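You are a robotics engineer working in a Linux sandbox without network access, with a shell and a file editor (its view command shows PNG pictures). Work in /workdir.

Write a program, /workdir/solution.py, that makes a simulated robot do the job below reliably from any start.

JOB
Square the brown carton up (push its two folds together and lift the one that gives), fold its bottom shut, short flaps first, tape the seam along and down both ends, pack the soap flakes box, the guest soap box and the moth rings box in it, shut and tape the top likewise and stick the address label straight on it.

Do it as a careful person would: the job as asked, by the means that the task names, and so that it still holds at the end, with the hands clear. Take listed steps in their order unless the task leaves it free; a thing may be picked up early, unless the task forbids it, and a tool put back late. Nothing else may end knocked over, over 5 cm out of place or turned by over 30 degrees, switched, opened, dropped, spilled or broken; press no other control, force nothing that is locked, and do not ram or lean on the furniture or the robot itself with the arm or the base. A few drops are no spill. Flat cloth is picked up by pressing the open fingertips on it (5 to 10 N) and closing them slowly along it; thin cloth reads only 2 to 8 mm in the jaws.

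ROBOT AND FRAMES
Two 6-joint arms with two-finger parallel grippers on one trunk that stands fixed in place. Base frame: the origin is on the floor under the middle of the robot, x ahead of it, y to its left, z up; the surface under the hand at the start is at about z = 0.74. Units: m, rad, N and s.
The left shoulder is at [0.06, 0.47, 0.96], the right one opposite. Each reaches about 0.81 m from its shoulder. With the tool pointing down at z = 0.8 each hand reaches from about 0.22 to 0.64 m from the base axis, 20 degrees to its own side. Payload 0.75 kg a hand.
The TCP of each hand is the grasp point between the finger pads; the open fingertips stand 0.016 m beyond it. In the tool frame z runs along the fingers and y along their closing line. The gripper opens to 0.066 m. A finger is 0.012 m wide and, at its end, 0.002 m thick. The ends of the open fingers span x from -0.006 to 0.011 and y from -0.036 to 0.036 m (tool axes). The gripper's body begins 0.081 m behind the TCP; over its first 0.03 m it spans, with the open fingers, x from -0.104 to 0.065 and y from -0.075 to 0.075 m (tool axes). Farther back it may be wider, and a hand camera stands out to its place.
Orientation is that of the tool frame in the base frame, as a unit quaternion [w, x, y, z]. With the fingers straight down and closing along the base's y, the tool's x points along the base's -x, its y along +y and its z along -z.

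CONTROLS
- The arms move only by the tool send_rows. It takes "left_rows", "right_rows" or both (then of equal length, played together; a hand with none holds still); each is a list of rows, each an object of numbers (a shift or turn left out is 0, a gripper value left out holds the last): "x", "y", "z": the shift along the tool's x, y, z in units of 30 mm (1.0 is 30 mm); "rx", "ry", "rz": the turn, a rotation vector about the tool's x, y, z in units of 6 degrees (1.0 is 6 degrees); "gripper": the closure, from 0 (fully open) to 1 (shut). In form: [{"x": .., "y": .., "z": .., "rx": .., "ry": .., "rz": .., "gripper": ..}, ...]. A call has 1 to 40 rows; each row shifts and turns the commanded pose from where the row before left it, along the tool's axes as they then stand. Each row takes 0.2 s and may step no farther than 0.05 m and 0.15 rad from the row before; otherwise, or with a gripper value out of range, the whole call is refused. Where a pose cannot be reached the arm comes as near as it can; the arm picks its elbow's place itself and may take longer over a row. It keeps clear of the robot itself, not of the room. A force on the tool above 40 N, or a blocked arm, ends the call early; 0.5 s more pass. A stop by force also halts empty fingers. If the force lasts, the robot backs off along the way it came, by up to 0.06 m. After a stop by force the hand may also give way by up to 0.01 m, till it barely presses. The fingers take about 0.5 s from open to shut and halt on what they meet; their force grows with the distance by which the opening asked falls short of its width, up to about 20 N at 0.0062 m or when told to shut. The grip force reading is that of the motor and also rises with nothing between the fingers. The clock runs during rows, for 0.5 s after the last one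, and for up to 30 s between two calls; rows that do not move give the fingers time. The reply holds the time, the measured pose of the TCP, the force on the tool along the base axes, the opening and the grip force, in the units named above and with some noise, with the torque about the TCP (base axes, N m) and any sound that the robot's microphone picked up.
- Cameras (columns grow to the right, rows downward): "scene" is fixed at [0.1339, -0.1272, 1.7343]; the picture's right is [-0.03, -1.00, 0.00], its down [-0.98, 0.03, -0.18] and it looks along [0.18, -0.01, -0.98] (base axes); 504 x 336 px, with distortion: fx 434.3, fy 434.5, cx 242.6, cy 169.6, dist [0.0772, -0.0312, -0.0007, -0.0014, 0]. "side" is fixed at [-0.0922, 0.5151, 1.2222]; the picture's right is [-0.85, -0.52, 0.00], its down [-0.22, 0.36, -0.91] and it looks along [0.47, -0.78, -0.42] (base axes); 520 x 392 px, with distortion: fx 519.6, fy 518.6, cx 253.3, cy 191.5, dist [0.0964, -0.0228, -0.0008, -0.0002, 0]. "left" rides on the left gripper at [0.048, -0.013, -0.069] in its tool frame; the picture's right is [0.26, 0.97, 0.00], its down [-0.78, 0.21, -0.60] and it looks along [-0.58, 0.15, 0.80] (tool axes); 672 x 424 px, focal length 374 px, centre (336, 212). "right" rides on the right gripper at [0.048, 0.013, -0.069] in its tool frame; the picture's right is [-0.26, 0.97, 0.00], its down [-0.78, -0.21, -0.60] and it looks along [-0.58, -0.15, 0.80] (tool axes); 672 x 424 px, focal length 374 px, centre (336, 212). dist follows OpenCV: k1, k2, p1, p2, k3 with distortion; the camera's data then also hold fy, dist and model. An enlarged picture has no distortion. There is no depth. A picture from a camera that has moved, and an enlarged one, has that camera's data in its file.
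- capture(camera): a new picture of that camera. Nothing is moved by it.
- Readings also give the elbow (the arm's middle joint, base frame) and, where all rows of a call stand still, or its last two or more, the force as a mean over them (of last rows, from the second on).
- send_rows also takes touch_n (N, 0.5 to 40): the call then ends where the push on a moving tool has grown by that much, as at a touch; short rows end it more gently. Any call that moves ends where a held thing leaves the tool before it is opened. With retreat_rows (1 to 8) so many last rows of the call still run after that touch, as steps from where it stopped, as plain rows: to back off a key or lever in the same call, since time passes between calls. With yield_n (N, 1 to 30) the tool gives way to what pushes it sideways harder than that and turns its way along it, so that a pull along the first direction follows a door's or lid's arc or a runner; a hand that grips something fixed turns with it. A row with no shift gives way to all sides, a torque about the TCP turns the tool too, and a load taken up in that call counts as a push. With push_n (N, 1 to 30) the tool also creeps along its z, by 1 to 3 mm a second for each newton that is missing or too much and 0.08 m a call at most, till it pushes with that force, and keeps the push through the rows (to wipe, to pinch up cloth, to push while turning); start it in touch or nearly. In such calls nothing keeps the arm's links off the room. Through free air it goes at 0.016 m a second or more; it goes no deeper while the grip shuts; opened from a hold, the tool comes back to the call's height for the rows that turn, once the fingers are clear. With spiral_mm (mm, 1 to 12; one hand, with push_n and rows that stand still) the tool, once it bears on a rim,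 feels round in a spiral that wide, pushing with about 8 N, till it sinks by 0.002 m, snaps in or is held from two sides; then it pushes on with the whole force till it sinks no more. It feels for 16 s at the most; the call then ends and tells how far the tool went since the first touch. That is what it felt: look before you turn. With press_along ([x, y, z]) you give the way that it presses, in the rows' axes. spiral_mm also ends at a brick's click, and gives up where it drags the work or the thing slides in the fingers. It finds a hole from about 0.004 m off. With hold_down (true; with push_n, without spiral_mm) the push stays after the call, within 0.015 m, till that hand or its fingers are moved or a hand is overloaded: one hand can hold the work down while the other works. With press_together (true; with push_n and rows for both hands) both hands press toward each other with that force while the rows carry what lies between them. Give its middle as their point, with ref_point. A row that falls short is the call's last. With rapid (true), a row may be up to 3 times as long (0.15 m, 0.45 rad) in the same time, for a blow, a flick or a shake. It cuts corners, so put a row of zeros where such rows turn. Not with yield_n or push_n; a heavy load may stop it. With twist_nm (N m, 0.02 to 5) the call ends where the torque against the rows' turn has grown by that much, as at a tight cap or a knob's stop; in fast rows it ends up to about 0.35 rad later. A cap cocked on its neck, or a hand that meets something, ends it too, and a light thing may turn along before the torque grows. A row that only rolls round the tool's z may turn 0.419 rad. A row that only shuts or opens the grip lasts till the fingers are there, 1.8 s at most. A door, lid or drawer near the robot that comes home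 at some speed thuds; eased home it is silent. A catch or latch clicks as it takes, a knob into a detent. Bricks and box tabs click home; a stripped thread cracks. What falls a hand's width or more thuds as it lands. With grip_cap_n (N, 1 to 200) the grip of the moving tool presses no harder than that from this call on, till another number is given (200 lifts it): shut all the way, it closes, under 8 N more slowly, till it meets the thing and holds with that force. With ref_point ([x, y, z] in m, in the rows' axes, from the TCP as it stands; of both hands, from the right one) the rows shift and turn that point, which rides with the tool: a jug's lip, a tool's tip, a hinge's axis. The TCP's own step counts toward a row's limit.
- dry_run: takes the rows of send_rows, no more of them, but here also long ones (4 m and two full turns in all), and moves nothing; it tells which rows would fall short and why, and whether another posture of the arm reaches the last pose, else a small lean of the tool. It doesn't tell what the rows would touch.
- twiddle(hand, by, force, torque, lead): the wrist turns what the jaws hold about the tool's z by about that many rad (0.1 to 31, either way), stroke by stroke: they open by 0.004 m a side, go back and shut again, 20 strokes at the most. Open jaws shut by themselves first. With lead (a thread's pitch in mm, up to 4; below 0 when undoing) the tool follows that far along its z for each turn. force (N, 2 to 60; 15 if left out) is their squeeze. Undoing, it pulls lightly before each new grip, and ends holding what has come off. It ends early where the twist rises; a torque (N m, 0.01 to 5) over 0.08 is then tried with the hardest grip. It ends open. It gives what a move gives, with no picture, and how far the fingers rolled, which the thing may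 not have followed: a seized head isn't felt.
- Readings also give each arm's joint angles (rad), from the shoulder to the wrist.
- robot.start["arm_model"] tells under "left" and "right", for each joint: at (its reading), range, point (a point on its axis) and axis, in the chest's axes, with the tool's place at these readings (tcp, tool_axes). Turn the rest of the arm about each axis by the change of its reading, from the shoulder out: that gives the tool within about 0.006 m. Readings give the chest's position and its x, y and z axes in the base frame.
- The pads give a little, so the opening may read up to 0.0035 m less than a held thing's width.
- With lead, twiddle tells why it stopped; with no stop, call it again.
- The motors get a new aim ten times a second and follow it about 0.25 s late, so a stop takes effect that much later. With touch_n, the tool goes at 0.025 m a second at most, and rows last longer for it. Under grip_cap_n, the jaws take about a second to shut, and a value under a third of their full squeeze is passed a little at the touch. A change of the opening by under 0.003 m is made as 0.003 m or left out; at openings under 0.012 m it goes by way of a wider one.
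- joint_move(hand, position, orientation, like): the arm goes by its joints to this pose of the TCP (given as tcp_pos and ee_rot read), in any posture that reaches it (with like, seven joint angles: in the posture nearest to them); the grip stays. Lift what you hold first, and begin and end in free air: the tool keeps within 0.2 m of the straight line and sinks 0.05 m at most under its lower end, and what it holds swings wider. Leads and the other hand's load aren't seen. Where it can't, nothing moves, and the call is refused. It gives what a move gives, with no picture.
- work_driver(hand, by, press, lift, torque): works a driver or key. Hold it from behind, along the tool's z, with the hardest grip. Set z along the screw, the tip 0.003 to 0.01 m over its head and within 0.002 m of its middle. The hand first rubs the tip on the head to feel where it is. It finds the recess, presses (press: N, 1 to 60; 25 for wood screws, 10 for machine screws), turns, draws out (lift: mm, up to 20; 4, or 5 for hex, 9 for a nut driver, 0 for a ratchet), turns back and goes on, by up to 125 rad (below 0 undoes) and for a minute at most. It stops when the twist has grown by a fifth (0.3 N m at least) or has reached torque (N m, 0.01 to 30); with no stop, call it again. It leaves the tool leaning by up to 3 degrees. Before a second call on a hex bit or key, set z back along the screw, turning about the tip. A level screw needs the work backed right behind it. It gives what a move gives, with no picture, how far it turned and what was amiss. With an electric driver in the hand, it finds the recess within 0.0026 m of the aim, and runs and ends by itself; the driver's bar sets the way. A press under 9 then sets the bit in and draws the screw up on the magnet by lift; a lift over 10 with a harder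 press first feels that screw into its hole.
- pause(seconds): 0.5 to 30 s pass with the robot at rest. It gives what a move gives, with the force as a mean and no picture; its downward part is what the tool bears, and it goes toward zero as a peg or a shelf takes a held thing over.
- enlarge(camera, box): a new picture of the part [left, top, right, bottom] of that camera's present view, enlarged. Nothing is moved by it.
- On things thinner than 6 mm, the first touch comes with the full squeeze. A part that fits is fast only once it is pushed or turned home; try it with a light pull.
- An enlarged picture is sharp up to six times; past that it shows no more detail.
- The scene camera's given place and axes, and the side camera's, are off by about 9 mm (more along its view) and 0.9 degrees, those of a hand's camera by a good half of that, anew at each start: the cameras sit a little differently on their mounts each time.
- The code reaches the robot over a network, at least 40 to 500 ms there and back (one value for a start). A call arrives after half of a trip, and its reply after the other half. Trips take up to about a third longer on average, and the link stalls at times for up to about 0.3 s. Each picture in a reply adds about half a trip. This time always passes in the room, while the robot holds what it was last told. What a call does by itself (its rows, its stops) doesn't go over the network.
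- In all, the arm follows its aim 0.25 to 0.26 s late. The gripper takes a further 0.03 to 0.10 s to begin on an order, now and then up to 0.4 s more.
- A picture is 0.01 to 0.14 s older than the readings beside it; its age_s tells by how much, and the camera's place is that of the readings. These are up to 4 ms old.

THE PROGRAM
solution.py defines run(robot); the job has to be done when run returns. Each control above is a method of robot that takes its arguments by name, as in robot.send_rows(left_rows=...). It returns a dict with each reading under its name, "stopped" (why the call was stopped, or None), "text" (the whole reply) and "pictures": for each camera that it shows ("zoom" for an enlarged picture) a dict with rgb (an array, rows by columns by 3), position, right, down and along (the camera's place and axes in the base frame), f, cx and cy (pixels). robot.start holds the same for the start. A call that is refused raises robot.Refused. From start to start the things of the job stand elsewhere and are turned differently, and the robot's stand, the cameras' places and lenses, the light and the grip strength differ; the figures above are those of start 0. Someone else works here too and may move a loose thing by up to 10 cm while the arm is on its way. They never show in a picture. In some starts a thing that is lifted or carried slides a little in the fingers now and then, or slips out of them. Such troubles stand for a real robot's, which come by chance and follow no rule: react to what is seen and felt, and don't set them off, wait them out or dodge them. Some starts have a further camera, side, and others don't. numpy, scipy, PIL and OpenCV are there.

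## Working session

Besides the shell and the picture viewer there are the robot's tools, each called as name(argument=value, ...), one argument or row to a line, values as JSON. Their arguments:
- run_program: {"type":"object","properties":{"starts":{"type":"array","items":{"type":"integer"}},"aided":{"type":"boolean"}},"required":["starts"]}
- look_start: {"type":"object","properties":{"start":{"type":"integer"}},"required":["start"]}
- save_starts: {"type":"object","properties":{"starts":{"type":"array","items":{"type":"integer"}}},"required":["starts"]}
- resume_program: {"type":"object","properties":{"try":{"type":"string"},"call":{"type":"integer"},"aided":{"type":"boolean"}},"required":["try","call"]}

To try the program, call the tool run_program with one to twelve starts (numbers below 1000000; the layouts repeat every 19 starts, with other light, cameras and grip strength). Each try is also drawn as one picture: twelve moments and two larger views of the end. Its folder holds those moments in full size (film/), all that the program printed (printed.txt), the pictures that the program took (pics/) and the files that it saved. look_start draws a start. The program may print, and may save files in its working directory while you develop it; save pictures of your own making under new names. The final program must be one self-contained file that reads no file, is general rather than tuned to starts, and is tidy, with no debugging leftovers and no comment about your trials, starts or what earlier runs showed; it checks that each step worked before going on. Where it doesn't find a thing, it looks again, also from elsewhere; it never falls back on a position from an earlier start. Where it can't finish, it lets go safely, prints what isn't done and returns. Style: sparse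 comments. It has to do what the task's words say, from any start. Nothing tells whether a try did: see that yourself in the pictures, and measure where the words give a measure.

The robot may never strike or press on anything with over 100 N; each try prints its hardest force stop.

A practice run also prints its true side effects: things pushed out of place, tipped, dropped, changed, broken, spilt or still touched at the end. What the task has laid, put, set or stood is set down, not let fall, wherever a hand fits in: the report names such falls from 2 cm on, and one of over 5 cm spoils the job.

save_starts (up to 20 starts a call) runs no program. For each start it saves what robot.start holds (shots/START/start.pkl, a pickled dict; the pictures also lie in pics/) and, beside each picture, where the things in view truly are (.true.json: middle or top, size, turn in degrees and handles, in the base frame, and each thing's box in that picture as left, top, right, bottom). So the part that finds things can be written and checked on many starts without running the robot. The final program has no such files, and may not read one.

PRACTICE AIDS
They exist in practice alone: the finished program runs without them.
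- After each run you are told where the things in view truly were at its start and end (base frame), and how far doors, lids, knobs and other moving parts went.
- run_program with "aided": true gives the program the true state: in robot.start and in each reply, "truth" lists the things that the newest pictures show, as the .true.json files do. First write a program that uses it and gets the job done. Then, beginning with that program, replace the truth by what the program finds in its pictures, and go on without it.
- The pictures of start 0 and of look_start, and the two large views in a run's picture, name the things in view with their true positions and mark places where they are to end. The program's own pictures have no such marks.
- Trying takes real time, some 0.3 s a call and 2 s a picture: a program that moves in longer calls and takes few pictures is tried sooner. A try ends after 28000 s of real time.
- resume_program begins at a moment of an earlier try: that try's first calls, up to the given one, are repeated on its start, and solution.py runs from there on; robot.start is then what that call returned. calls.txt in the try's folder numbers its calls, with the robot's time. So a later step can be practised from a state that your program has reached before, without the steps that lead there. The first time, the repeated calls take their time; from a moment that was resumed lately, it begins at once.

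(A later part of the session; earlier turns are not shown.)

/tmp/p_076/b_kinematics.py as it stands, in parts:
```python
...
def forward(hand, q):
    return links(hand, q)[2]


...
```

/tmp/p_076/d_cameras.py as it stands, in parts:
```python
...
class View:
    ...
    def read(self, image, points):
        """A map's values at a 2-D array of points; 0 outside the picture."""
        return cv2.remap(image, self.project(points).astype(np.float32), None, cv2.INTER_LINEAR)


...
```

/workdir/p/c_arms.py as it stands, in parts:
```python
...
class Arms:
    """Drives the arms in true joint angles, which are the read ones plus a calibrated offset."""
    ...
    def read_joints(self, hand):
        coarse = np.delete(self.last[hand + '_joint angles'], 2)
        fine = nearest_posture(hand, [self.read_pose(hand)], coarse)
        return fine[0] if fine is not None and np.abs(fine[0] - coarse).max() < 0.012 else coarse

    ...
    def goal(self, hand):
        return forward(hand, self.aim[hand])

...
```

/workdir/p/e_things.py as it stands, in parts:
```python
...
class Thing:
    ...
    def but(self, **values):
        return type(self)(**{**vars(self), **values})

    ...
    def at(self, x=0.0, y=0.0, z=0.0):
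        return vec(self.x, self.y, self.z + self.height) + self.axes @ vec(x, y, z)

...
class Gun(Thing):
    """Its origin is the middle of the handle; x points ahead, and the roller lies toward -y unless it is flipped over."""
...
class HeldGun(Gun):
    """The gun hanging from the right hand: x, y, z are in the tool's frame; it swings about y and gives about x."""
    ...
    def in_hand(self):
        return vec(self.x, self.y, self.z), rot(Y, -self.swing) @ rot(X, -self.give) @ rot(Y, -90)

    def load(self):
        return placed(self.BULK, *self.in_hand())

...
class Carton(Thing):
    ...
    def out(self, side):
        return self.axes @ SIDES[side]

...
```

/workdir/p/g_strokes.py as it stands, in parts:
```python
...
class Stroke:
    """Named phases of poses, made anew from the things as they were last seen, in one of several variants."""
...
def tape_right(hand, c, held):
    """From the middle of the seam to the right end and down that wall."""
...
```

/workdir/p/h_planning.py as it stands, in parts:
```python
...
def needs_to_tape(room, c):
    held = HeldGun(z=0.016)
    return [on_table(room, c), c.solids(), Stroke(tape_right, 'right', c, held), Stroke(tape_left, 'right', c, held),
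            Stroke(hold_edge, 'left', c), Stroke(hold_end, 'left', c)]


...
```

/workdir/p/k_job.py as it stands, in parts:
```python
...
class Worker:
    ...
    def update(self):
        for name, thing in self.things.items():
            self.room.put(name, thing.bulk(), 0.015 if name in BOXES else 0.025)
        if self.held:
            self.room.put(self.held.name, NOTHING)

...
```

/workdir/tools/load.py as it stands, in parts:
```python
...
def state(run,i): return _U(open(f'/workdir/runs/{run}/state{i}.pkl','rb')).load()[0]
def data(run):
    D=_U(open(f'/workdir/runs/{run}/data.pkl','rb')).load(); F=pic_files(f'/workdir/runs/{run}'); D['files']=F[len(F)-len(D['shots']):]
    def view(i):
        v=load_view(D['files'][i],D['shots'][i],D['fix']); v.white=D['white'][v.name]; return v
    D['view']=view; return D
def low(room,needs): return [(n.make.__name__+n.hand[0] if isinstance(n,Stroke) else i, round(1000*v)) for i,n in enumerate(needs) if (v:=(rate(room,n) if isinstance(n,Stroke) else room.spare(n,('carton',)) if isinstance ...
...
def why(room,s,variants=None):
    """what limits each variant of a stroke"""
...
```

View /workdir/view/a.png

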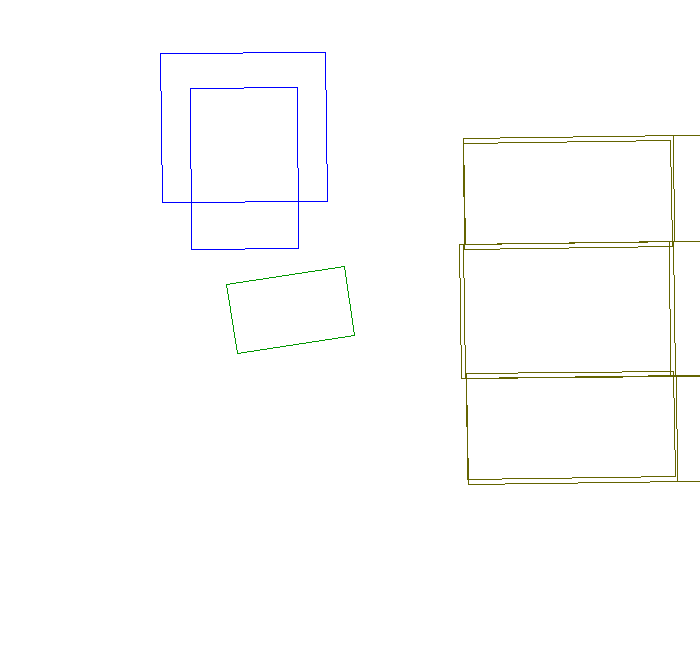

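```bash
cd /workdir && cat > /tmp/u3.py <<'EOF'
exec(open('/workdir/tools/load.py').read())
j=state('094_start68',5); j.update(); room=j.room
print('edge',room.near_edge,[ (n,t.at(),round(t.yaw)) for n,t in j.things.items()])
for n,p in j.plan.items(): print(n,p.thing.at(),p.thing.yaw,round(p.slack*1e3))
c=j.plan['bottom tape'].thing; print(low(room,needs_to_tape(room,c)))
for dx in (0,0.004,0.008):
  for sw in (0,-4,4):
    print(dx,sw); why(room,Stroke(tape_right,'right',c.but(x=c.x+dx),HeldGun(z=0.016,swing=sw)))
EOF
OMP_NUM_THREADS=1 python /tmp/u3.py | cut -c1-250; grep -v '^[0-9]*    ' runs/094_start68/log.txt | sed -n '/STEP 5/,/STEP 6/p' | grep -v 'watch\|tape gun 3\|RECOVERED' | cut -c1-150 | head -90
```

```text
edge 0.2500000000000001 [('carton', array([ 0.35 , -0.057,  0.91 ]), -92), ('label feeder', array([0.612, 0.228, 0.813]), -93), ('tape gun', array([ 0.491, -0.522,  0.767]), 25), ('soap flakes box', array([0.479, 0.424, 0.738]), -89), ('guest soap bo
bottom [ 0.359 -0.055  0.91 ] -90.0 15
square [ 0.35  -0.03   0.738] -90.0 10
stand [ 0.355 -0.043  0.738] -90.0 15
top [ 0.345 -0.004  0.836] -90.0 9
bottom tape [ 0.349 -0.14   0.91 ] -84.0 1
turn over [ 0.364 -0.1    0.91 ] -90.0 13
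top tape [ 0.359 -0.11   0.836] -84.0 7
label [ 0.359 -0.11   0.836] -90.0 15
[(0, 2), ('tape_rightr', 1), ('tape_leftr', 4), ('hold_edgel', 5)]
0 0
{} {'side camera': -1, 'reach': 13} at 0/52 part 2
0 -4
{} {'side camera': -4} at 0/52 part 2
0 4
{} {'side camera': 5, 'reach': 3} at 0/52 part 2
0.004 0
{} {'side camera': 0, 'reach': 13} at 0/52 part 2
0.004 -4
{} {'side camera': -3} at 0/52 part 2
0.004 4
{} {'side camera': 5, 'reach': 3} at 0/52 part 2
0.008 0
{} {'side camera': 2, 'reach': 13} at 0/52 part 2
0.008 -4
{} {'side camera': -2} at 0/52 part 2
0.008 4
{} {'side camera': 5, 'reach': 3} at 0/52 part 2
293 STEP 5 tape the bottom clock 484 real 567
295 READY carry left {'twist': -18, 'tilt': 7, 'sign': 1} 15 carry right {'twist': -18, 'tilt': 7, 'sign': 1} 15
299 LOOK#23 carton 350,-57,-91.5 w89 n52 r88 f42 l88 -> 352,-57,-91.3 w88 n52 r88 f42 l84 share 0.90 slr | T [0.269, -0.055, 0.864] -92.0 t90 w89/89 F
313 LOOK#24 carton 349,-140,-84.0 w89 n52 r88 f42 l88 -> 350,-143,-85.2 w89 n52 r86 f41 l88 share 0.94 slr | T [0.267, -0.15, 0.864] -85.0 t90 w89/89 
315 READY carry left {'twist': -18, 'tilt': 7, 'sign': 1} 15 carry right {'twist': -18, 'tilt': 7, 'sign': 1} 15
319 LOOK#25 carton 350,-143,-85.2 w89 n52 r86 f41 l88 -> 350,-143,-85.2 w89 n52 r82 f41 l86 share 0.94 slr | T [0.267, -0.15, 0.864] -85.0 t90 w89/89 
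332 LOOK#26 carton 349,-140,-84.0 w89 n52 r86 f41 l88 -> 347,-143,-84.4 w90 n50 r82 f41 l83 share 0.94 slr | T [0.264, -0.151, 0.864] -85.0 t90 w90/90
333 READY take_gun right {} 15
336 LOOK#27 tape gun 491,-522,25.0 -> 491,-519,25.3 share 0.73 sr | T [0.557, -0.47, 0.769] 25.0 t0
340 LOOK#28 tape gun 491,-519,25.3 -> 491,-518,25.2 share 0.70 sr | T [0.557, -0.47, 0.769] 25.0 t0
345 READY show_gun right {} 15
349 GUN#29 -0.9,0.0,15.0 swing -4.4 share 0.54 | T (array([ 3., -3.,  2.]), -4.9)
351 READY hold_end left {'sign': 1} 15
354 LOOK#30 carton 347,-143,-84.4 w90 n50 r82 f41 l83 -> 346,-141,-84.3 w90 n50 r81 f41 l84 share 0.96 sl | T [0.264, -0.151, 0.864] -85.0 t90 w90/90 
359 LOOK#31 carton 346,-141,-84.3 w90 n89 r90 f89 l90 -> 345,-143,-84.6 w90 n88 r89 f88 l89 share 0.91 sl | T [0.262, -0.152, 0.864] -85.0 t90 w90/90 
359 READY tape_right right {} -10
359 NOTE to tape_right no room for the right hand to work; trying again
378 LOOK#32 carton 344,-131,-82.9 w90 n88 r88 f89 l89 -> 344,-131,-82.9 w90 n88 r86 f90 l88 share 0.69 s | T [0.262, -0.142, 0.864] -83.0 t90 w?/90 F?
382 LOOK#33 carton 344,-131,-82.9 w90 n88 r86 f90 l88 -> 344,-133,-82.9 w90 n83 r84 f92 l87 share 0.78 sl | T [0.262, -0.142, 0.864] -83.0 t90 w90/90 
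383 READY show_gun right {} 15
388 GUN#34 -0.9,0.0,14.0 swing -3.4 share 0.68 | T (array([ 4., -3.,  2.]), -3.9)
389 READY show_gun right {} 15
394 GUN#35 -0.9,0.0,13.0 swing -4.3 share 0.55 | T (array([ 4., -2.,  1.]), -3.8)
395 READY lay_gun right {'tilt': 30} 15
403 LOOK#36 tape gun 491,-518,25.2 -> 494,-519,25.9 share 0.72 sr | T [0.56, -0.47, 0.769] 26.0 t0
405 READY carry left {'twist': -18, 'tilt': 7, 'sign': 1} 15 carry right {'twist': -18, 'tilt': 7, 'sign': 1} 15
409 LOOK#37 carton 344,-132,-82.9 w90 n52 r85 f47 l86 -> 345,-131,-82.9 w90 n52 r83 f47 l82 share 0.94 slr | T [0.262, -0.142, 0.864] -83.0 t90 w90/90
423 LOOK#38 carton 349,-140,-84.0 w90 n52 r85 f47 l86 -> 349,-142,-84.7 w90 n51 r82 f46 l81 share 0.95 slr | T [0.267, -0.15, 0.864] -85.0 t90 w90/90 
424 READY take_gun right {} 15
427 LOOK#39 tape gun 494,-519,25.9 -> 494,-519,25.7 share 0.75 sr | T [0.56, -0.47, 0.769] 26.0 t0
431 LOOK#40 tape gun 494,-519,25.7 -> 494,-518,25.7 share 0.70 sr | T [0.56, -0.47, 0.769] 26.0 t0
436 READY show_gun right {} 15
440 GUN#41 -0.7,0.0,15.0 swing -2.3 share 0.55 | T (array([ 4., -3.,  1.]), -3.0)
441 READY hold_end left {'sign': 1} 15
445 LOOK#42 carton 349,-142,-84.7 w90 n51 r82 f46 l81 -> 348,-141,-84.7 w90 n51 r80 f46 l84 share 0.94 slr | T [0.267, -0.15, 0.864] -85.0 t90 w90/90 
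451 LOOK#43 carton 348,-141,-84.7 w90 n89 r90 f89 l90 -> 348,-142,-84.7 w90 n88 r90 f89 l89 share 0.80 slr | T [0.266, -0.15, 0.864] -85.0 t90 w90/? F
452 READY tape_right right {} -6
471 LOOK#44 carton 348,-142,-84.7 w90 n88 r90 f89 l89 -> 349,-139,-84.1 w90 n89 r90 f89 l87 share 0.93 slr | T [0.267, -0.15, 0.864] -84.0 t90 w90/90 
472 READY show_gun right {} 15
477 GUN#45 -0.9,0.0,14.0 swing -1.9 share 0.54 | T (array([ 5., -2.,  0.]), -1.9)
478 READY hold_edge left {'sign': -1} 6
482 LOOK#46 carton 349,-139,-84.1 w90 n89 r90 f89 l87 -> 348,-140,-84.2 w90 n89 r91 f90 l90 share 0.82 slr | T [0.267, -0.15, 0.864] -84.0 t90 w90/90 
485 READY tape_left right {'lean': 13} 2
497 LOOK#47 carton 348,-140,-84.2 w90 n89 r91 f90 l90 -> 346,-146,-86.3 w90 n87 r91 f89 l90 share 0.87 slr | T [0.264, -0.154, 0.864] -86.0 t90 w90/90
498 READY show_gun right {} 15
502 GUN#48 -0.4,0.0,15.5 swing -0.1 share 0.60 | T (array([ 3., -3.,  6.]), -2.3)
503 READY lay_gun right {'tilt': 30} 15
511 LOOK#49 tape gun 491,-518,25.2 -> 496,-518,25.8 share 0.73 sr | T [0.562, -0.469, 0.769] 26.0 t0
517 LOOK#50 carton 346,-146,-86.3 w90 n87 r91 f89 l90 -> 346,-148,-86.2 w90 n91 r92 f90 l89 share 0.93 slr | T [0.264, -0.154, 0.864] -86.0 t90 w90/90
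539 LOOK#51 carton 346,-148,-86.0 w90 n92 r92 f89 l89 -> 347,-148,-86.2 w89 n93 r90 f89 l89 share 0.85 s | T [0.264, -0.154, 0.864] -86.0 t90 w?/90 F?
545 LOOK#52 carton 347,-148,-86.2 w89 n93 r90 f89 l89 -> 346,-147,-86.2 w90 n91 r90 f90 l88 share 0.93 slr | T [0.264, -0.154, 0.864] -86.0 t90 w90/90
548 READY carry left {'twist': -18, 'tilt': 7, 'sign': 1} 15 carry right {'twist': -18, 'tilt': 7, 'sign': 1} 15
552 LOOK#53 carton 346,-147,-86.1 w90 n95 r84 f90 l88 -> 347,-147,-86.1 w89 n90 r84 f90 l89 share 0.92 slr | T [0.264, -0.154, 0.864] -86.0 t90 w90/90
566 LOOK#54 carton 349,-140,-84.0 w90 n95 r84 f90 l88 -> 348,-143,-84.8 w90 n92 r85 f90 l88 share 0.93 slr | T [0.265, -0.151, 0.864] -85.0 t90 w90/90
568 READY carry left {'twist': -18, 'tilt': 7, 'sign': 1} 15 carry right {'twist': -18, 'tilt': 7, 'sign': 1} 15
572 LOOK#55 carton 348,-143,-84.8 w90 n92 r85 f90 l88 -> 348,-142,-84.7 w90 n90 r83 f90 l89 share 0.94 slr | T [0.265, -0.151, 0.864] -85.0 t90 w90/90
585 LOOK#56 carton 349,-140,-84.0 w90 n92 r85 f90 l88 -> 349,-143,-84.2 w89 n90 r84 f90 l87 share 0.94 slr | T [0.267, -0.152, 0.864] -85.0 t90 w90/90
586 READY take_gun right {} 15
589 LOOK#57 tape gun 496,-519,25.5 -> 496,-517,25.7 share 0.74 sr | T [0.562, -0.469, 0.769] 26.0 t0
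593 LOOK#58 tape gun 496,-517,25.7 -> 497,-517,25.7 share 0.74 sr | T [0.562, -0.469, 0.769] 26.0 t0
598 READY show_gun right {} 15
602 GUN#59 -1.1,0.0,15.0 swing -4.3 share 0.52 | T (array([ 5., -2.,  0.]), -3.8)
604 READY hold_end left {'sign': 1} 15
607 LOOK#60 carton 349,-143,-84.2 w89 n90 r84 f90 l87 -> 350,-141,-84.1 w90 n89 r83 f89 l87 share 0.88 sl | T [0.267, -0.152, 0.864] -85.0 t90 w90/90 
612 LOOK#61 carton 350,-141,-84.1 w90 n89 r90 f89 l90 -> 350,-146,-83.8 w89 n88 r90 f89 l90 share 0.86 sl | T [0.268, -0.155, 0.864] -84.0 t90 w90/90 
613 READY tape_right right {} -6
632 LOOK#62 carton 350,-146,-83.8 w89 n88 r90 f89 l90 -> 351,-144,-83.9 w90 n89 r89 f88 l90 share 0.88 slr | T [0.268, -0.155, 0.864] -84.0 t90 w90/90
633 READY show_gun right {} 15
638 GUN#63 -0.6,0.0,14.0 swing -2.8 share 0.48 | T (array([ 5., -2.,  0.]), -2.9)
639 READY lay_gun right {'tilt': 30} 15
648 LOOK#64 tape gun 497,-517,25.7 -> 503,-519,26.5 share 0.70 slr | T [0.567, -0.469, 0.769] 26.0 t0
654 LOOK#65 carton 351,-144,-83.9 w90 n89 r89 f88 l90 -> 349,-145,-84.1 w90 n94 r91 f89 l90 share 0.92 slr | T [0.268, -0.155, 0.864] -84.0 t90 w90/90
676 LOOK#66 carton 349,-146,-84.0 w90 n94 r91 f90 l91 -> 349,-146,-84.0 w89 n93 r90 f87 l91 share 0.86 s | T [0.268, -0.155, 0.864] -84.0 t90 w?/90 F?
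682 LOOK#67 carton 349,-146,-84.0 w89 n93 r90 f87 l91 -> 349,-145,-84.2 w90 n91 r91 f89 l91 share 0.92 slr | T [0.268, -0.155, 0.864] -84.0 t90 w90/90
685 READY carry left {'twist': -18, 'tilt': 7, 'sign': 1} 15 carry right {'twist': -18, 'tilt': 7, 'sign': 1} 15
689 LOOK#68 carton 349,-145,-84.1 w90 n91 r84 f89 l90 -> 350,-146,-84.0 w90 n91 r83 f90 l91 share 0.93 slr | T [0.268, -0.155, 0.864] -84.0 t90 w90/90
703 LOOK#69 carton 349,-140,-84.0 w90 n91 r84 f89 l90 -> 349,-143,-85.2 w90 n90 r84 f90 l90 share 0.94 slr | T [0.267, -0.151, 0.864] -86.0 t90 w90/90
705 READY carry left {'twist': -18, 'tilt': 7, 'sign': 1} 15 carry right {'twist': -18, 'tilt': 7, 'sign': 1} 15
709 LOOK#70 carton 349,-143,-85.2 w90 n90 r84 f90 l90 -> 349,-143,-85.1 w90 n89 r84 f90 l90 share 0.92 slr | T [0.267, -0.151, 0.864] -86.0 t90 w90/90
723 LOOK#71 carton 349,-140,-84.0 w90 n90 r84 f90 l90 -> 348,-144,-84.6 w90 n90 r83 f90 l90 share 0.94 slr | T [0.266, -0.152, 0.864] -85.0 t90 w90/90
724 READY take_gun right {} 15
727 LOOK#72 tape gun 501,-519,26.2 -> 501,-518,26.4 share 0.74 sr | T [0.567, -0.469, 0.769] 26.0 t0
731 LOOK#73 tape gun 501,-518,26.4 -> 502,-518,26.5 share 0.65 sr | T [0.567, -0.469, 0.769] 26.0 t0
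736 READY show_gun right {} 15
740 GUN#74 -0.3,0.0,15.0 swing 0.0 share 0.51 | T (array([ 6., -2., -1.]), -2.8)
741 READY hold_end left {'sign': 1} 15
745 LOOK#75 carton 348,-144,-84.6 w90 n90 r83 f90 l90 -> 348,-143,-84.6 w90 n89 r82 f89 l92 share 0.85 slr | T [0.266, -0.152, 0.864] -85.0 t90 w90/90
751 LOOK#76 carton 348,-143,-84.6 w90 n89 r90 f89 l90 -> 349,-148,-84.2 w89 n88 r91 f89 l90 share 0.80 slr | T [0.268, -0.156, 0.864] -85.0 t90 w90/? 
752 READY tape_right right {} -3
772 LOOK#77 carton 349,-148,-84.2 w89 n88 r91 f89 l90 -> 351,-145,-83.9 w90 n89 r90 f89 l90 share 0.88 slr | T [0.268, -0.156, 0.864] -84.0 t90 w90/90
```

```bash
cd /workdir && cat /tmp/u2.py; cat /tmp/t7r.py; OMP_NUM_THREADS=1 python /tmp/u2.py 094_start68:44 094_start68:50 094_start68:65; grep 'tape_right\.' runs/094_start68/log.txt | head -42 | cut -c1-110; cat runs/094_start68/pics/000_side.json
```

```text
exec(open('/workdir/tools/load.py').read())
ims=[]
for a in sys.argv[1:]:
    run,i=a.split(':'); D=data(run); n,tag,b,c,fit,T,shots=D['looks'][int(i)]
    for s in shots[-3:]:
        v=D['view'](s); P=v.project(corners(c.solids()[::3]).reshape(-1,3)); x0,y0=np.maximum(P.min(0)-15,0).astype(int); x1,y1=(P.max(0)+15).astype(int)
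        im=v.rgb[y0:y1,x0:x1]; k=min(480/im.shape[1],330/im.shape[0]); ims.append(cv2.resize(im,None,fx=k,fy=k))
sheet(ims,3)
exec(open('/workdir/tools/load.py').read())
import re
for run in sys.argv[1:]:
    D=data(run); L=D['looks']; T=D['trace']
    for j,(n,tag,k,r,heard) in enumerate(T):
        if tag=='tape_right.press':
            held=[l for l in L if l[0]<n and isinstance(l[3],HeldGun)][-1][3]; lc=[l for l in L if l[0]<n and isinstance(l[3],Carton)][-1]; c=lc[3]
            out=[]; seq=list(itertools.takewhile(lambda t:'away' not in t[1],T[j:]))
            for n2,tag2,k2,r2,h2 in seq[:2]+seq[-3:]:
                A=Arms.__new__(Arms); A.last=r2; p,R=forward('right',A.read_joints('right')+D['fix']['right'][6:]); o,Q=held.in_hand()
                rol=(p+R@(o+Q@Gun.ROLLER)-c.at())@c.axes*1e3; ax=R@Q[:,2]@c.axes
                out.append('(%.0f,%.0f,%.0f k%.0f r%d)'%(rol[0],rol[1],rol[2],math.degrees(math.atan2(-ax[0],ax[1])),''.join(h2).count('rip')))
            print(run[9:],'T' if c.legs else 'B',len(seq)-4,*out)
453    tape_right.near send_ R[8, 1, 1] w21.9
454    tape_right.press send_ R[2, 0, 6] w22.8 heard: rip
455    tape_right.top send_ R[-4, 1, -5] w23.1 heard: snap, rip, rip
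456    tape_right.edge send_ R[-6, 5, -2] w23.1
457    tape_right.edge send_ R[7, -4, -8] w23.1
458    tape_right.edge send_ R[6, -4, -8] w23.1
459    tape_right.edge send_ R[6, -4, -8] w23.1
460    tape_right.edge send_ R[6, -5, -8] w23.1
461    tape_right.edge send_ R[6, -4, -8] w23.1
462    tape_right.edge send_ R[7, -8, -6] w23.1
463    tape_right.edge send_ R[7, -12, -7] w23.1 heard: rip
464    tape_right.edge send_ R[8, -14, -6] w23.1
465    tape_right.edge send_ R[0, -10, 0] w23.1 heard: rip
466    tape_right.away send_ R[-2, 0, -9] w23.1 heard: snap
614    tape_right.near send_ R[9, 2, 1] w21.9
615    tape_right.press send_ R[-1, -1, 1] w22.8 heard: rip
616    tape_right.top send_ R[-6, 3, -6] w23.1 heard: snap, rip, rip
617    tape_right.edge send_ R[-4, 4, -4] w22.8
618    tape_right.edge send_ R[6, -5, -7] w22.8
619    tape_right.edge send_ R[7, -6, -8] w22.8
620    tape_right.edge send_ R[7, -5, -8] w22.8
621    tape_right.edge send_ R[7, -5, -8] w22.8
622    tape_right.edge send_ R[6, -5, -7] w22.8
623    tape_right.edge send_ R[7, -7, -7] w22.8
624    tape_right.edge send_ R[7, -12, -6] w22.8 heard: rip
625    tape_right.edge send_ R[8, -15, -6] w23.1
626    tape_right.edge send_ R[-1, -8, -1] w23.1 heard: rip
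627    tape_right.away send_ R[0, -1, -9] w23.1 heard: snap
753    tape_right.near send_ R[10, 2, 0] w21.9
754    tape_right.press send_ R[5, 0, 8] w22.5 heard: rip
755    tape_right.top send_ R[-6, 3, -6] w23.1 heard: rip, rip, rip
756    tape_right.edge send_ R[-7, 4, -3] w23.1
757    tape_right.edge send_ R[7, -5, -7] w23.1
758    tape_right.edge send_ R[7, -4, -8] w22.8
759    tape_right.edge send_ R[6, -5, -7] w22.8
760    tape_right.edge send_ R[6, -5, -7] w22.8
761    tape_right.edge send_ R[7, -5, -8] w22.8
762    tape_right.edge send_ R[7, -5, -7] w22.8
763    tape_right.edge send_ R[7, -7, -7] w22.8
764    tape_right.edge send_ R[7, -12, -7] w23.1 heard: rip
765    tape_right.edge send_ R[7, -14, -6] w23.1
766    tape_right.edge send_ R[2, -10, 0] w23.1 heard: rip
{"position": [0.1713, -0.7008, 1.1168], "right": [0.9276, -0.3735, 0.0], "down": [-0.1268, -0.3148, -0.9406], "along": [0.3514, 0.8726, -0.3394], "f": 519.5, "cx": 253.3, "cy": 191.5, "fy": 518.4, "dist": [0.0964, -0.0228, -0.0008, -0.0002, 0], "model": "radial", "age_s": 0.085}
```

View /workdir/view/a.png

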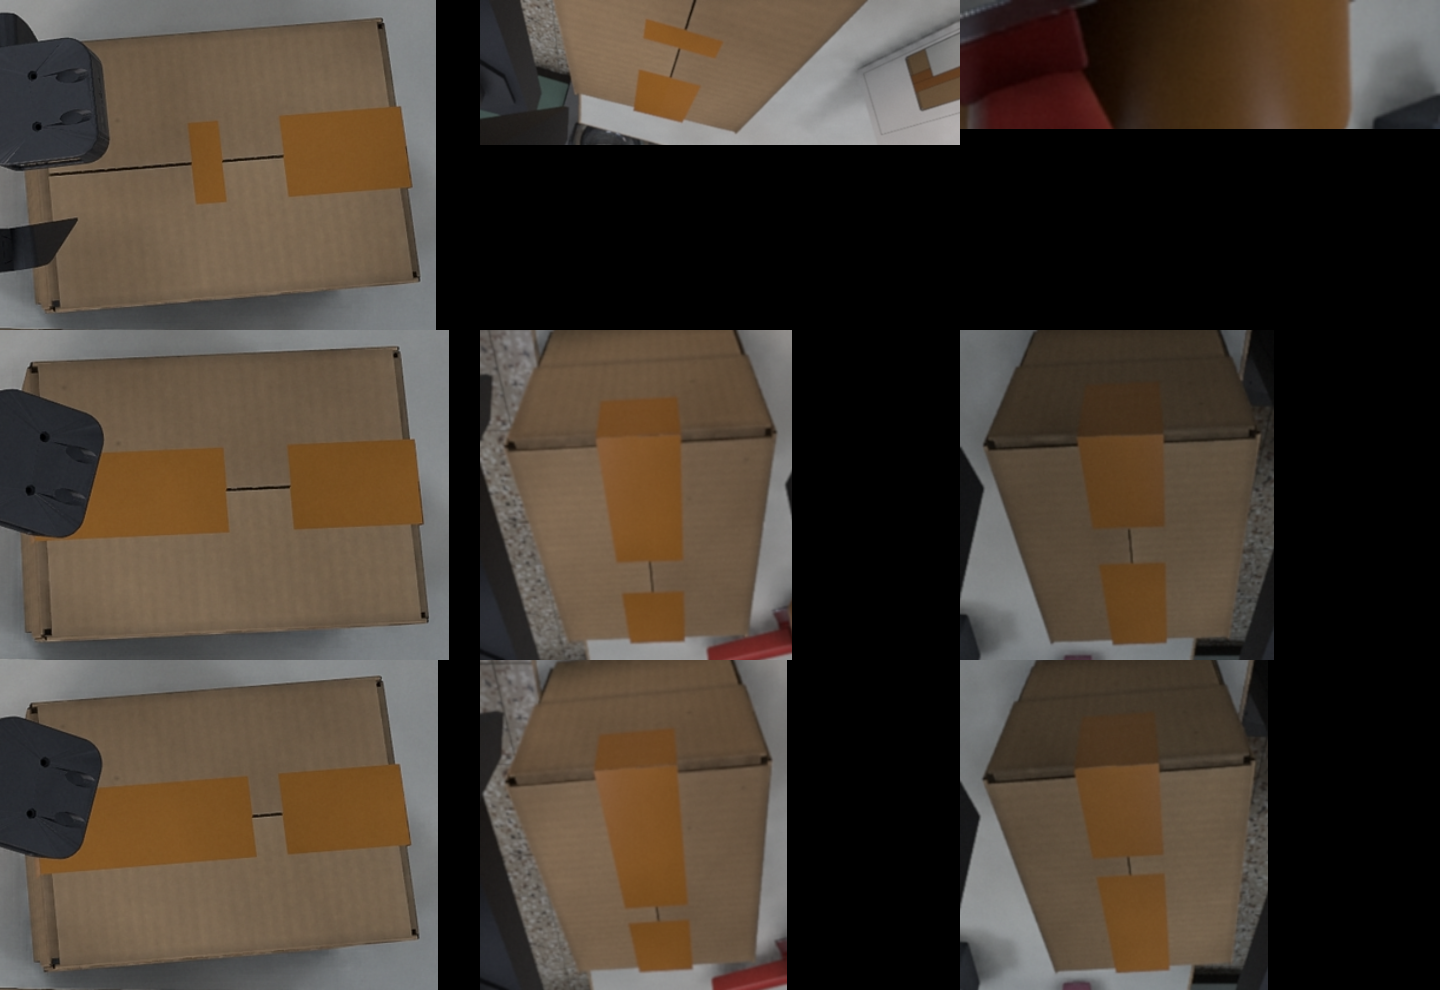

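```bash
cd /workdir && OMP_NUM_THREADS=1 python /tmp/t7r.py 094_start6{4,7,8,9} 094_start7{0,1,3,4} | cut -c1-150; for s in 64 67 68 69 70 71 73 74; do echo -n "$s: "; grep 'tape_right\.\(press\|top\)' runs/094_start$s/log.txt | cut -c 24-80 | sed 's/send_//; s/heard: //' | tr '\n' '|'; echo; done; sed -n '/^class Arms/,/^class Room/p' p/c_arms.py
```

```text
64 B 5 (-4,2,-1 k-1 r1) (123,0,-9 k-0 r4) (115,-2,-7 k0 r1) (114,0,-9 k-0 r0) (114,2,-39 k-0 r1)
64 T 5 (-3,3,-0 k-0 r1) (124,2,-9 k-0 r4) (116,2,-6 k-0 r1) (115,3,-8 k-0 r0) (114,4,-37 k-0 r2)
67 B 4 (-5,1,0 k-0 r1) (126,0,-12 k0 r4) (116,1,-5 k0 r1) (115,2,-7 k-0 r0) (114,1,-39 k0 r1)
67 T 5 (-5,0,1 k0 r1) (130,-1,-17 k-0 r3) (113,-2,-6 k0 r0) (112,-1,-8 k-0 r1) (111,-1,-37 k-0 r2)
68 B 8 (-0,0,-4 k-0 r1) (130,-4,-17 k0 r2) (108,0,-7 k-0 r1) (107,2,-8 k-0 r0) (107,2,-38 k-0 r1)
68 B 8 (1,3,-6 k-0 r1) (130,-1,-17 k-0 r2) (107,2,-5 k-0 r1) (106,3,-5 k-0 r0) (106,2,-38 k-0 r1)
68 B 9 (1,3,-3 k0 r1) (129,-1,-16 k0 r3) (105,1,-7 k0 r1) (105,3,-8 k-0 r0) (104,3,-37 k-0 r1)
68 T 7 (-1,-1,-4 k-0 r2) (129,-3,-14 k0 r4) (110,1,-6 k-0 r1) (110,1,-6 k-0 r0) (110,4,-35 k-0 r2)
69 B 5 (-3,1,-4 k-0 r1) (123,1,-9 k-0 r4) (115,0,-7 k-0 r1) (115,1,-9 k-0 r0) (114,-0,-40 k-0 r1)
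69 T 6 (-1,1,-2 k-0 r1) (121,1,-8 k-0 r4) (113,1,-7 k-0 r1) (113,3,-8 k-0 r0) (113,3,-39 k0 r2)
70 B 5 (-4,-0,-1 k-0 r1) (120,-3,-9 k0 r4) (114,-2,-6 k0 r1) (113,-0,-7 k-0 r0) (112,0,-38 k-0 r1)
70 T 5 (-5,1,0 k-0 r1) (127,1,-11 k0 r3) (114,1,-4 k0 r1) (114,3,-5 k-0 r0) (114,6,-36 k-0 r2)
71 B 6 (-6,1,-4 k-0 r1) (125,2,-13 k-0 r4) (111,-0,-9 k0 r1) (108,0,-9 k-0 r0) (108,1,-41 k-0 r1)
71 T 5 (-5,4,0 k-1 r2) (129,1,-14 k0 r4) (114,1,-6 k-0 r1) (112,2,-7 k-0 r0) (112,4,-36 k-0 r2)
73 B 7 (-2,2,-3 k-0 r2) (129,0,-16 k-0 r4) (109,3,-5 k-0 r1) (108,4,-8 k-1 r0) (108,4,-38 k-0 r1)
73 T 6 (-3,2,-2 k-0 r2) (129,-1,-16 k0 r4) (110,1,-6 k0 r1) (110,2,-7 k-0 r0) (109,3,-38 k-0 r2)
74 B 5 (-5,2,-2 k-0 r1) (123,1,-9 k-0 r4) (115,-1,-7 k-0 r1) (112,-0,-7 k-0 r0) (112,-1,-38 k0 r1)
74 T 4 (-5,3,2 k-0 r1) (127,3,-10 k-0 r4) (117,2,-6 k-0 r1) (115,3,-6 k-0 r1) (115,4,-36 k-0 r2)
64:   R[1, -1, 8] w22.4 rip|end_ R[0, 1, 5] w22.7 rip, rip, rip, rip|  R[1, -2, 9] w22.4 rip|end_ R[-5, 4, -1] w22.7 rip, rip, rip, rip|
67:   R[-2, -2, 8] w22.3 rip|end_ R[0, 0, 3] w22.5 rip, rip, rip, rip|  R[-1, -3, 8] w22.1 rip|end_ R[-6, 4, -4] w21.8 rip, rip, rip|
68:   R[2, 0, 6] w22.8 rip|end_ R[-4, 1, -5] w23.1 snap, rip, rip|  R[-1, -1, 1] w22.8 rip|end_ R[-6, 3, -6] w23.1 snap, rip, rip|  R[5, 0, 8] w22.5 rip|end_ R[-6, 3, -6] w23.1 rip, rip, rip|s  R[-2, -2, 3] w22.8 rip, rip| R[-7, 3, -4] w23.1 rip, rip, rip, rip|
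69:   R[4, -2, 11] w22.9 rip|end_ R[1, 1, 5] w22.9 rip, rip, rip, rip|  R[1, -2, 6] w22.7 rip|end_ R[-6, 5, 0] w22.9 rip, rip, rip, rip|
70:   R[0, -2, 7] w22.6 rip|end_ R[0, 3, 2] w22.9 rip, rip, rip, rip|  R[0, -1, 8] w22.3 rip|end_ R[-5, 2, -7] w22.9 rip, rip, rip|
71:   R[-1, -2, 5] w22.3 rip|end_ R[0, -2, 3] w22.6 rip, rip, rip, rip|  R[3, -2, 8] w22.1 rip, rip|end_ R[-4, 3, -4] w22.1 rip, rip, rip, rip|
73:   R[0, -2, 8] w22.4 rip, rip|end_ R[0, 1, -3] w22.4 rip, rip, rip, rip|  R[0, -3, 7] w22.4 rip, rip|end_ R[-4, 4, -4] w22.8 rip, rip, rip, rip|
74:   R[2, -1, 10] w22.5 rip|end_ R[1, -1, 4] w22.7 rip, rip, rip, rip|  R[1, -2, 8] w22.1 rip|end_ R[-5, -1, 2] w22.5 rip, rip, rip, rip|
class Arms:
    """Drives the arms in true joint angles, which are the read ones plus a calibrated offset."""

    def __init__(self, robot):
        self.robot, self.last = robot, robot.start
        self.offset = {hand: np.zeros(6) for hand in HANDS}
        self.width = {hand: self.last[hand + '_width'] for hand in HANDS}
        self.load = {hand: NOTHING for hand in HANDS}
        self.sent, self.aim, self.drag, self.bias, self.unsure = {}, {}, {}, {}, {}
        self.heard = ''
        for hand in HANDS:
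            self.resync(hand)

    def call(self, name, **arguments):
        self.last = getattr(self.robot, name)(**arguments)
        self.heard += ''.join(line for line in self.last['text'].splitlines() if line.startswith('heard'))
        if self.last['stopped']:
            for hand in HANDS:
                if name == 'pause' or hand + '_rows' in arguments or hand == arguments.get('hand'):
                    self.resync(hand)
            return False
        return True

    def pause(self):
        return self.call('pause', seconds=0.5)

    def read_pose(self, hand):
        w, x, y, z = self.last[hand + '_ee_rot']
        return np.array(self.last[hand + '_tcp_pos']), Rotation.from_quat([x, y, z, w]).as_matrix()

    def read_joints(self, hand):
        coarse = np.delete(self.last[hand + '_joint angles'], 2)
        fine = nearest_posture(hand, [self.read_pose(hand)], coarse)
        return fine[0] if fine is not None and np.abs(fine[0] - coarse).max() < 0.012 else coarse

    def joints(self, hand):
        return self.read_joints(hand) + self.offset[hand]

    def pose(self, hand):
        return forward(hand, self.joints(hand))

    def goal(self, hand):
        return forward(hand, self.aim[hand])

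    def opening(self, hand):
        return self.last[hand + '_width']

    def force(self, hand):
        return np.array(self.last[hand + '_wrist_force'])

    def tool_shape(self, hand, width=None):
        return joined([hand_shape(hand, max(self.width[hand], self.opening(hand)) if width is None else width),
                       self.load[hand]])

    def shape(self, hand):
        return arm_shape(hand, self.joints(hand), self.tool_shape(hand))

    def resync(self, hand):
        self.sent[hand], self.aim[hand] = self.read_pose(hand), self.joints(hand)
        self.drag[hand], self.bias[hand], self.unsure[hand] = np.zeros(6), np.zeros(6), True

    def command(self, hand, q):
        """The pose to ask for so that the joints come to rest at q, despite weight and friction."""
        self.drag[hand] = np.clip(self.drag[hand] + (q - self.aim[hand]) / 0.003, -1, 1)
        self.aim[hand] = q
        return q - self.offset[hand] + sag(q) + STICTION * self.drag[hand] + self.bias[hand]

    def swing(self, hand, q):
        """One move by the joints; it also fixes what the commanded pose is."""
        asked = self.command(hand, q)
        self.sent[hand], self.unsure[hand] = forward(hand, asked), False
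        x, y, z, w = Rotation.from_matrix(self.sent[hand][1]).as_quat().tolist()
        try:
            return self.call('joint_move', hand=hand, position=self.sent[hand][0].tolist(), orientation=[w, x, y, z],
                             like=np.insert(asked, 2, 0).tolist())
        except self.robot.Refused:
            self.resync(hand)
            return False

    def follow(self, paths, widths=(), **options):
        """Plays joint paths of equal length, a row for each entry. False if the robot stopped early."""
        self.width.update(widths)
        rows = {hand: [] for hand in paths}
        for entry in zip(*paths.values()):
            poses = {hand: forward(hand, self.command(hand, q)) for hand, q in zip(paths, entry)}
            n = max(steps_between(self.sent[hand], poses[hand], 0.049, 0.147) for hand in paths)
            for hand in paths:
                for p, R in blend(self.sent[hand], poses[hand], np.arange(1, n + 1) / n):
                    p0, R0 = self.sent[hand]
                    values = [*(p - p0) @ R0 / 0.03, *np.degrees(turn_of(R0.T @ R)) / 6]
                    row = dict(zip(('x', 'y', 'z', 'rx', 'ry', 'rz'), map(float, values)))
                    if hand in widths:
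                        row['gripper'] = float(np.clip(1 - widths[hand] / OPEN, 0, 1))
                    rows[hand].append(row)
                    self.sent[hand] = p0 + R0 @ vec(*values[:3]) * 0.03, R0 @ turned(np.radians(values[3:]) * 6)
        return self.play(rows, **options)

    def play(self, rows, **options):
        """A row that falls short ends its call; if it does so by little, the other rows still follow."""
        done, missed = 0, 0.0
        while done < max(map(len, rows.values())):
            if not self.call('send_rows', **{hand + '_rows': part[done:done + 40] for hand, part in rows.items()}, **options):
                return False
            short = re.search(r': row (\d+) .*short by ([\d.]+) m and ([\d.]+) rad', self.last['text'])
            if 'out of reach' in self.last['text']:
                missed += float(short[2]) + 0.07 * float(short[3]) if short else 1
                self.unsure.update(dict.fromkeys(rows, True))
            if missed > 0.02:
                for hand in rows:
                    self.resync(hand)
                return False
            done += int(short[1]) if short else 40
        return True

    def grip(self, hand, width, **options):
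        return self.follow({hand: [self.aim[hand]]}, {hand: width}, **options)

    def trace(self, tracks, step, turn=0.12):
        """Joint paths from the present aim through pose lists."""
        n = max(map(len, tracks.values()))
        dense = fill({hand: [self.goal(hand), *track, *track[-1:] * (n - len(track))]
                      for hand, track in tracks.items()}, step, turn)
        paths = {hand: nearest_posture(hand, poses, self.aim[hand]) for hand, poses in dense.items()}
        for hand, q in paths.items():
            if q is None or joint_room(q[1:] - self.offset[hand]) < -0.03:
                raise Trouble(f'the {hand} hand cannot reach where it has to go')
        return paths

    def move(self, tracks, step, turn):
        return self.follow({hand: eased(q)[1:] for hand, q in self.trace(tracks, step, turn).items()})

    def relax(self):
        self.bias = {hand: np.zeros(6) for hand in HANDS}

    def correct(self, hand, free):
        """Leans the command against a load, so that the fingertips keep their aim across a direction."""
        (p, R), (P, Q) = self.pose(hand), self.goal(hand)
        error = P + 0.016 * Q[:, 2] - p - 0.016 * R[:, 2]
        twist = np.r_[error - free * (error @ free), turn_of(Q @ R.T)]
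        self.bias[hand] = self.bias[hand] + 0.8 * np.linalg.lstsq(jacobian(hand, self.joints(hand)), twist, 1e-2)[0]


class Room:
```

```bash
cd /workdir && cat > /tmp/t8.py <<'EOF'
exec(open('/workdir/tools/load.py').read())
for run in sys.argv[1:]:
    run=run.split('/')[-1]
    try: D=data(run)
    except Exception: continue
    L=D['looks']; T=D['trace']; out=[]
    for j,(n,tag,k,r,heard) in enumerate(T):
        if tag=='tape_right.press':
            held=[l for l in L if l[0]<n and isinstance(l[3],HeldGun)][-1][3]; c=[l for l in L if l[0]<n and isinstance(l[3],Carton)][-1][3]
            ph=tape_right('right',c,held)
            def off(r,goal):
                A=Arms.__new__(Arms); A.last=r; p,R=forward('right',A.read_joints('right')+D['fix']['right'][6:]); o,Q=held.in_hand(); v=o+Q@Gun.ROLLER
                return ((p+R@v)-(goal[0]+goal[1]@v))[2]*1e3
            h=''.join(T[j+1][4])
            out.append('%s near %.1f press %.1f top %.1f F%.0f sw%.0f z%.0f %s|'%('T' if c.legs else 'B',off(T[j-1][3],ph['near'][-1]),off(r,ph['press'][0]),off(T[j+1][3],ph['top'][-1]),r['right_wrist_force'][2]-T[j-1][3]['right_wrist_force'][2],held.swing,held.z*1e3,'SNAP' if 'snap' in h else 'r%d'%h.count('rip')))
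    print(run,*out)
EOF
OMP_NUM_THREADS=1 python /tmp/t8.py runs/09[24]_start* | cut -c1-250
```

```text
092_start20 B near -9.2 press 3.3 top -2.4 F6 sw-0 z34 r4| T near -8.4 press 2.7 top 0.9 F8 sw-4 z20 r4|
092_start28 B near -9.1 press 5.6 top -0.9 F6 sw9 z16 r4| T near -8.3 press 7.8 top -0.1 F9 sw8 z15 r4|
092_start57 B near -10.9 press 4.7 top -0.2 F10 sw0 z15 r4| T near -9.2 press 6.5 top 0.6 F9 sw-2 z16 r4|
092_start59 B near -8.8 press 5.7 top 0.4 F8 sw-7 z15 r4| T near -9.3 press 5.1 top -2.8 F8 sw-8 z16 r4|
092_start61 B near -7.6 press 6.0 top 3.1 F8 sw1 z17 r4| T near -9.0 press 5.1 top 0.1 F9 sw2 z15 r4|
092_start62 B near -10.0 press 6.0 top -2.5 F9 sw3 z15 r4| T near -9.0 press 6.2 top -3.9 F8 sw1 z17 r3|
092_start63 B near -9.6 press 4.1 top -1.9 F8 sw-5 z15 r4| T near -8.9 press 4.3 top -3.4 F6 sw-6 z15 r4|
092_start64 B near -9.3 press 6.0 top 2.8 F10 sw-4 z17 r0| B near -9.5 press 6.2 top 2.4 F8 sw-7 z19 r4|
092_start65
092_start67 B near -10.8 press 4.6 top 1.0 F8 sw6 z15 r4| T near -7.2 press 7.6 top 3.3 F10 sw7 z15 r4|
094_start64 B near -9.7 press 4.9 top 1.9 F8 sw-5 z16 r4| T near -9.2 press 5.4 top 1.8 F10 sw-5 z15 r4|
094_start65
094_start67 B near -8.3 press 5.9 top -1.4 F9 sw7 z15 r4| T near -8.5 press 6.9 top -6.1 F8 sw7 z19 r3|
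094_start68 B near -7.3 press 1.9 top -5.8 F5 sw-2 z15 SNAP| B near -6.9 press 0.2 top -6.5 F0 sw-4 z15 SNAP| B near -8.6 press 2.4 top -5.2 F8 sw0 z15 r3| T near -7.5 press 2.1 top -3.6 F3 sw-1 z16 r4|
094_start69 B near -11.5 press 1.8 top 2.1 F11 sw1 z17 r4| T near -7.9 press 3.9 top 2.3 F6 sw-2 z15 r4|
094_start70 B near -10.3 press 4.7 top 1.8 F7 sw-7 z15 r4| T near -8.9 press 6.0 top -0.1 F8 sw-7 z17 r3|
094_start71 B near -13.5 press 2.0 top -2.7 F6 sw1 z15 r4| T near -9.2 press 5.9 top -3.6 F8 sw0 z15 r4|
094_start73 B near -9.2 press 3.0 top -5.8 F8 sw-2 z15 r4| T near -10.2 press 3.9 top -4.9 F7 sw-2 z15 r4|
094_start74 B near -11.2 press 3.9 top 1.4 F10 sw1 z15 r4| T near -8.4 press 7.7 top 0.9 F8 sw0 z15 r4|
```

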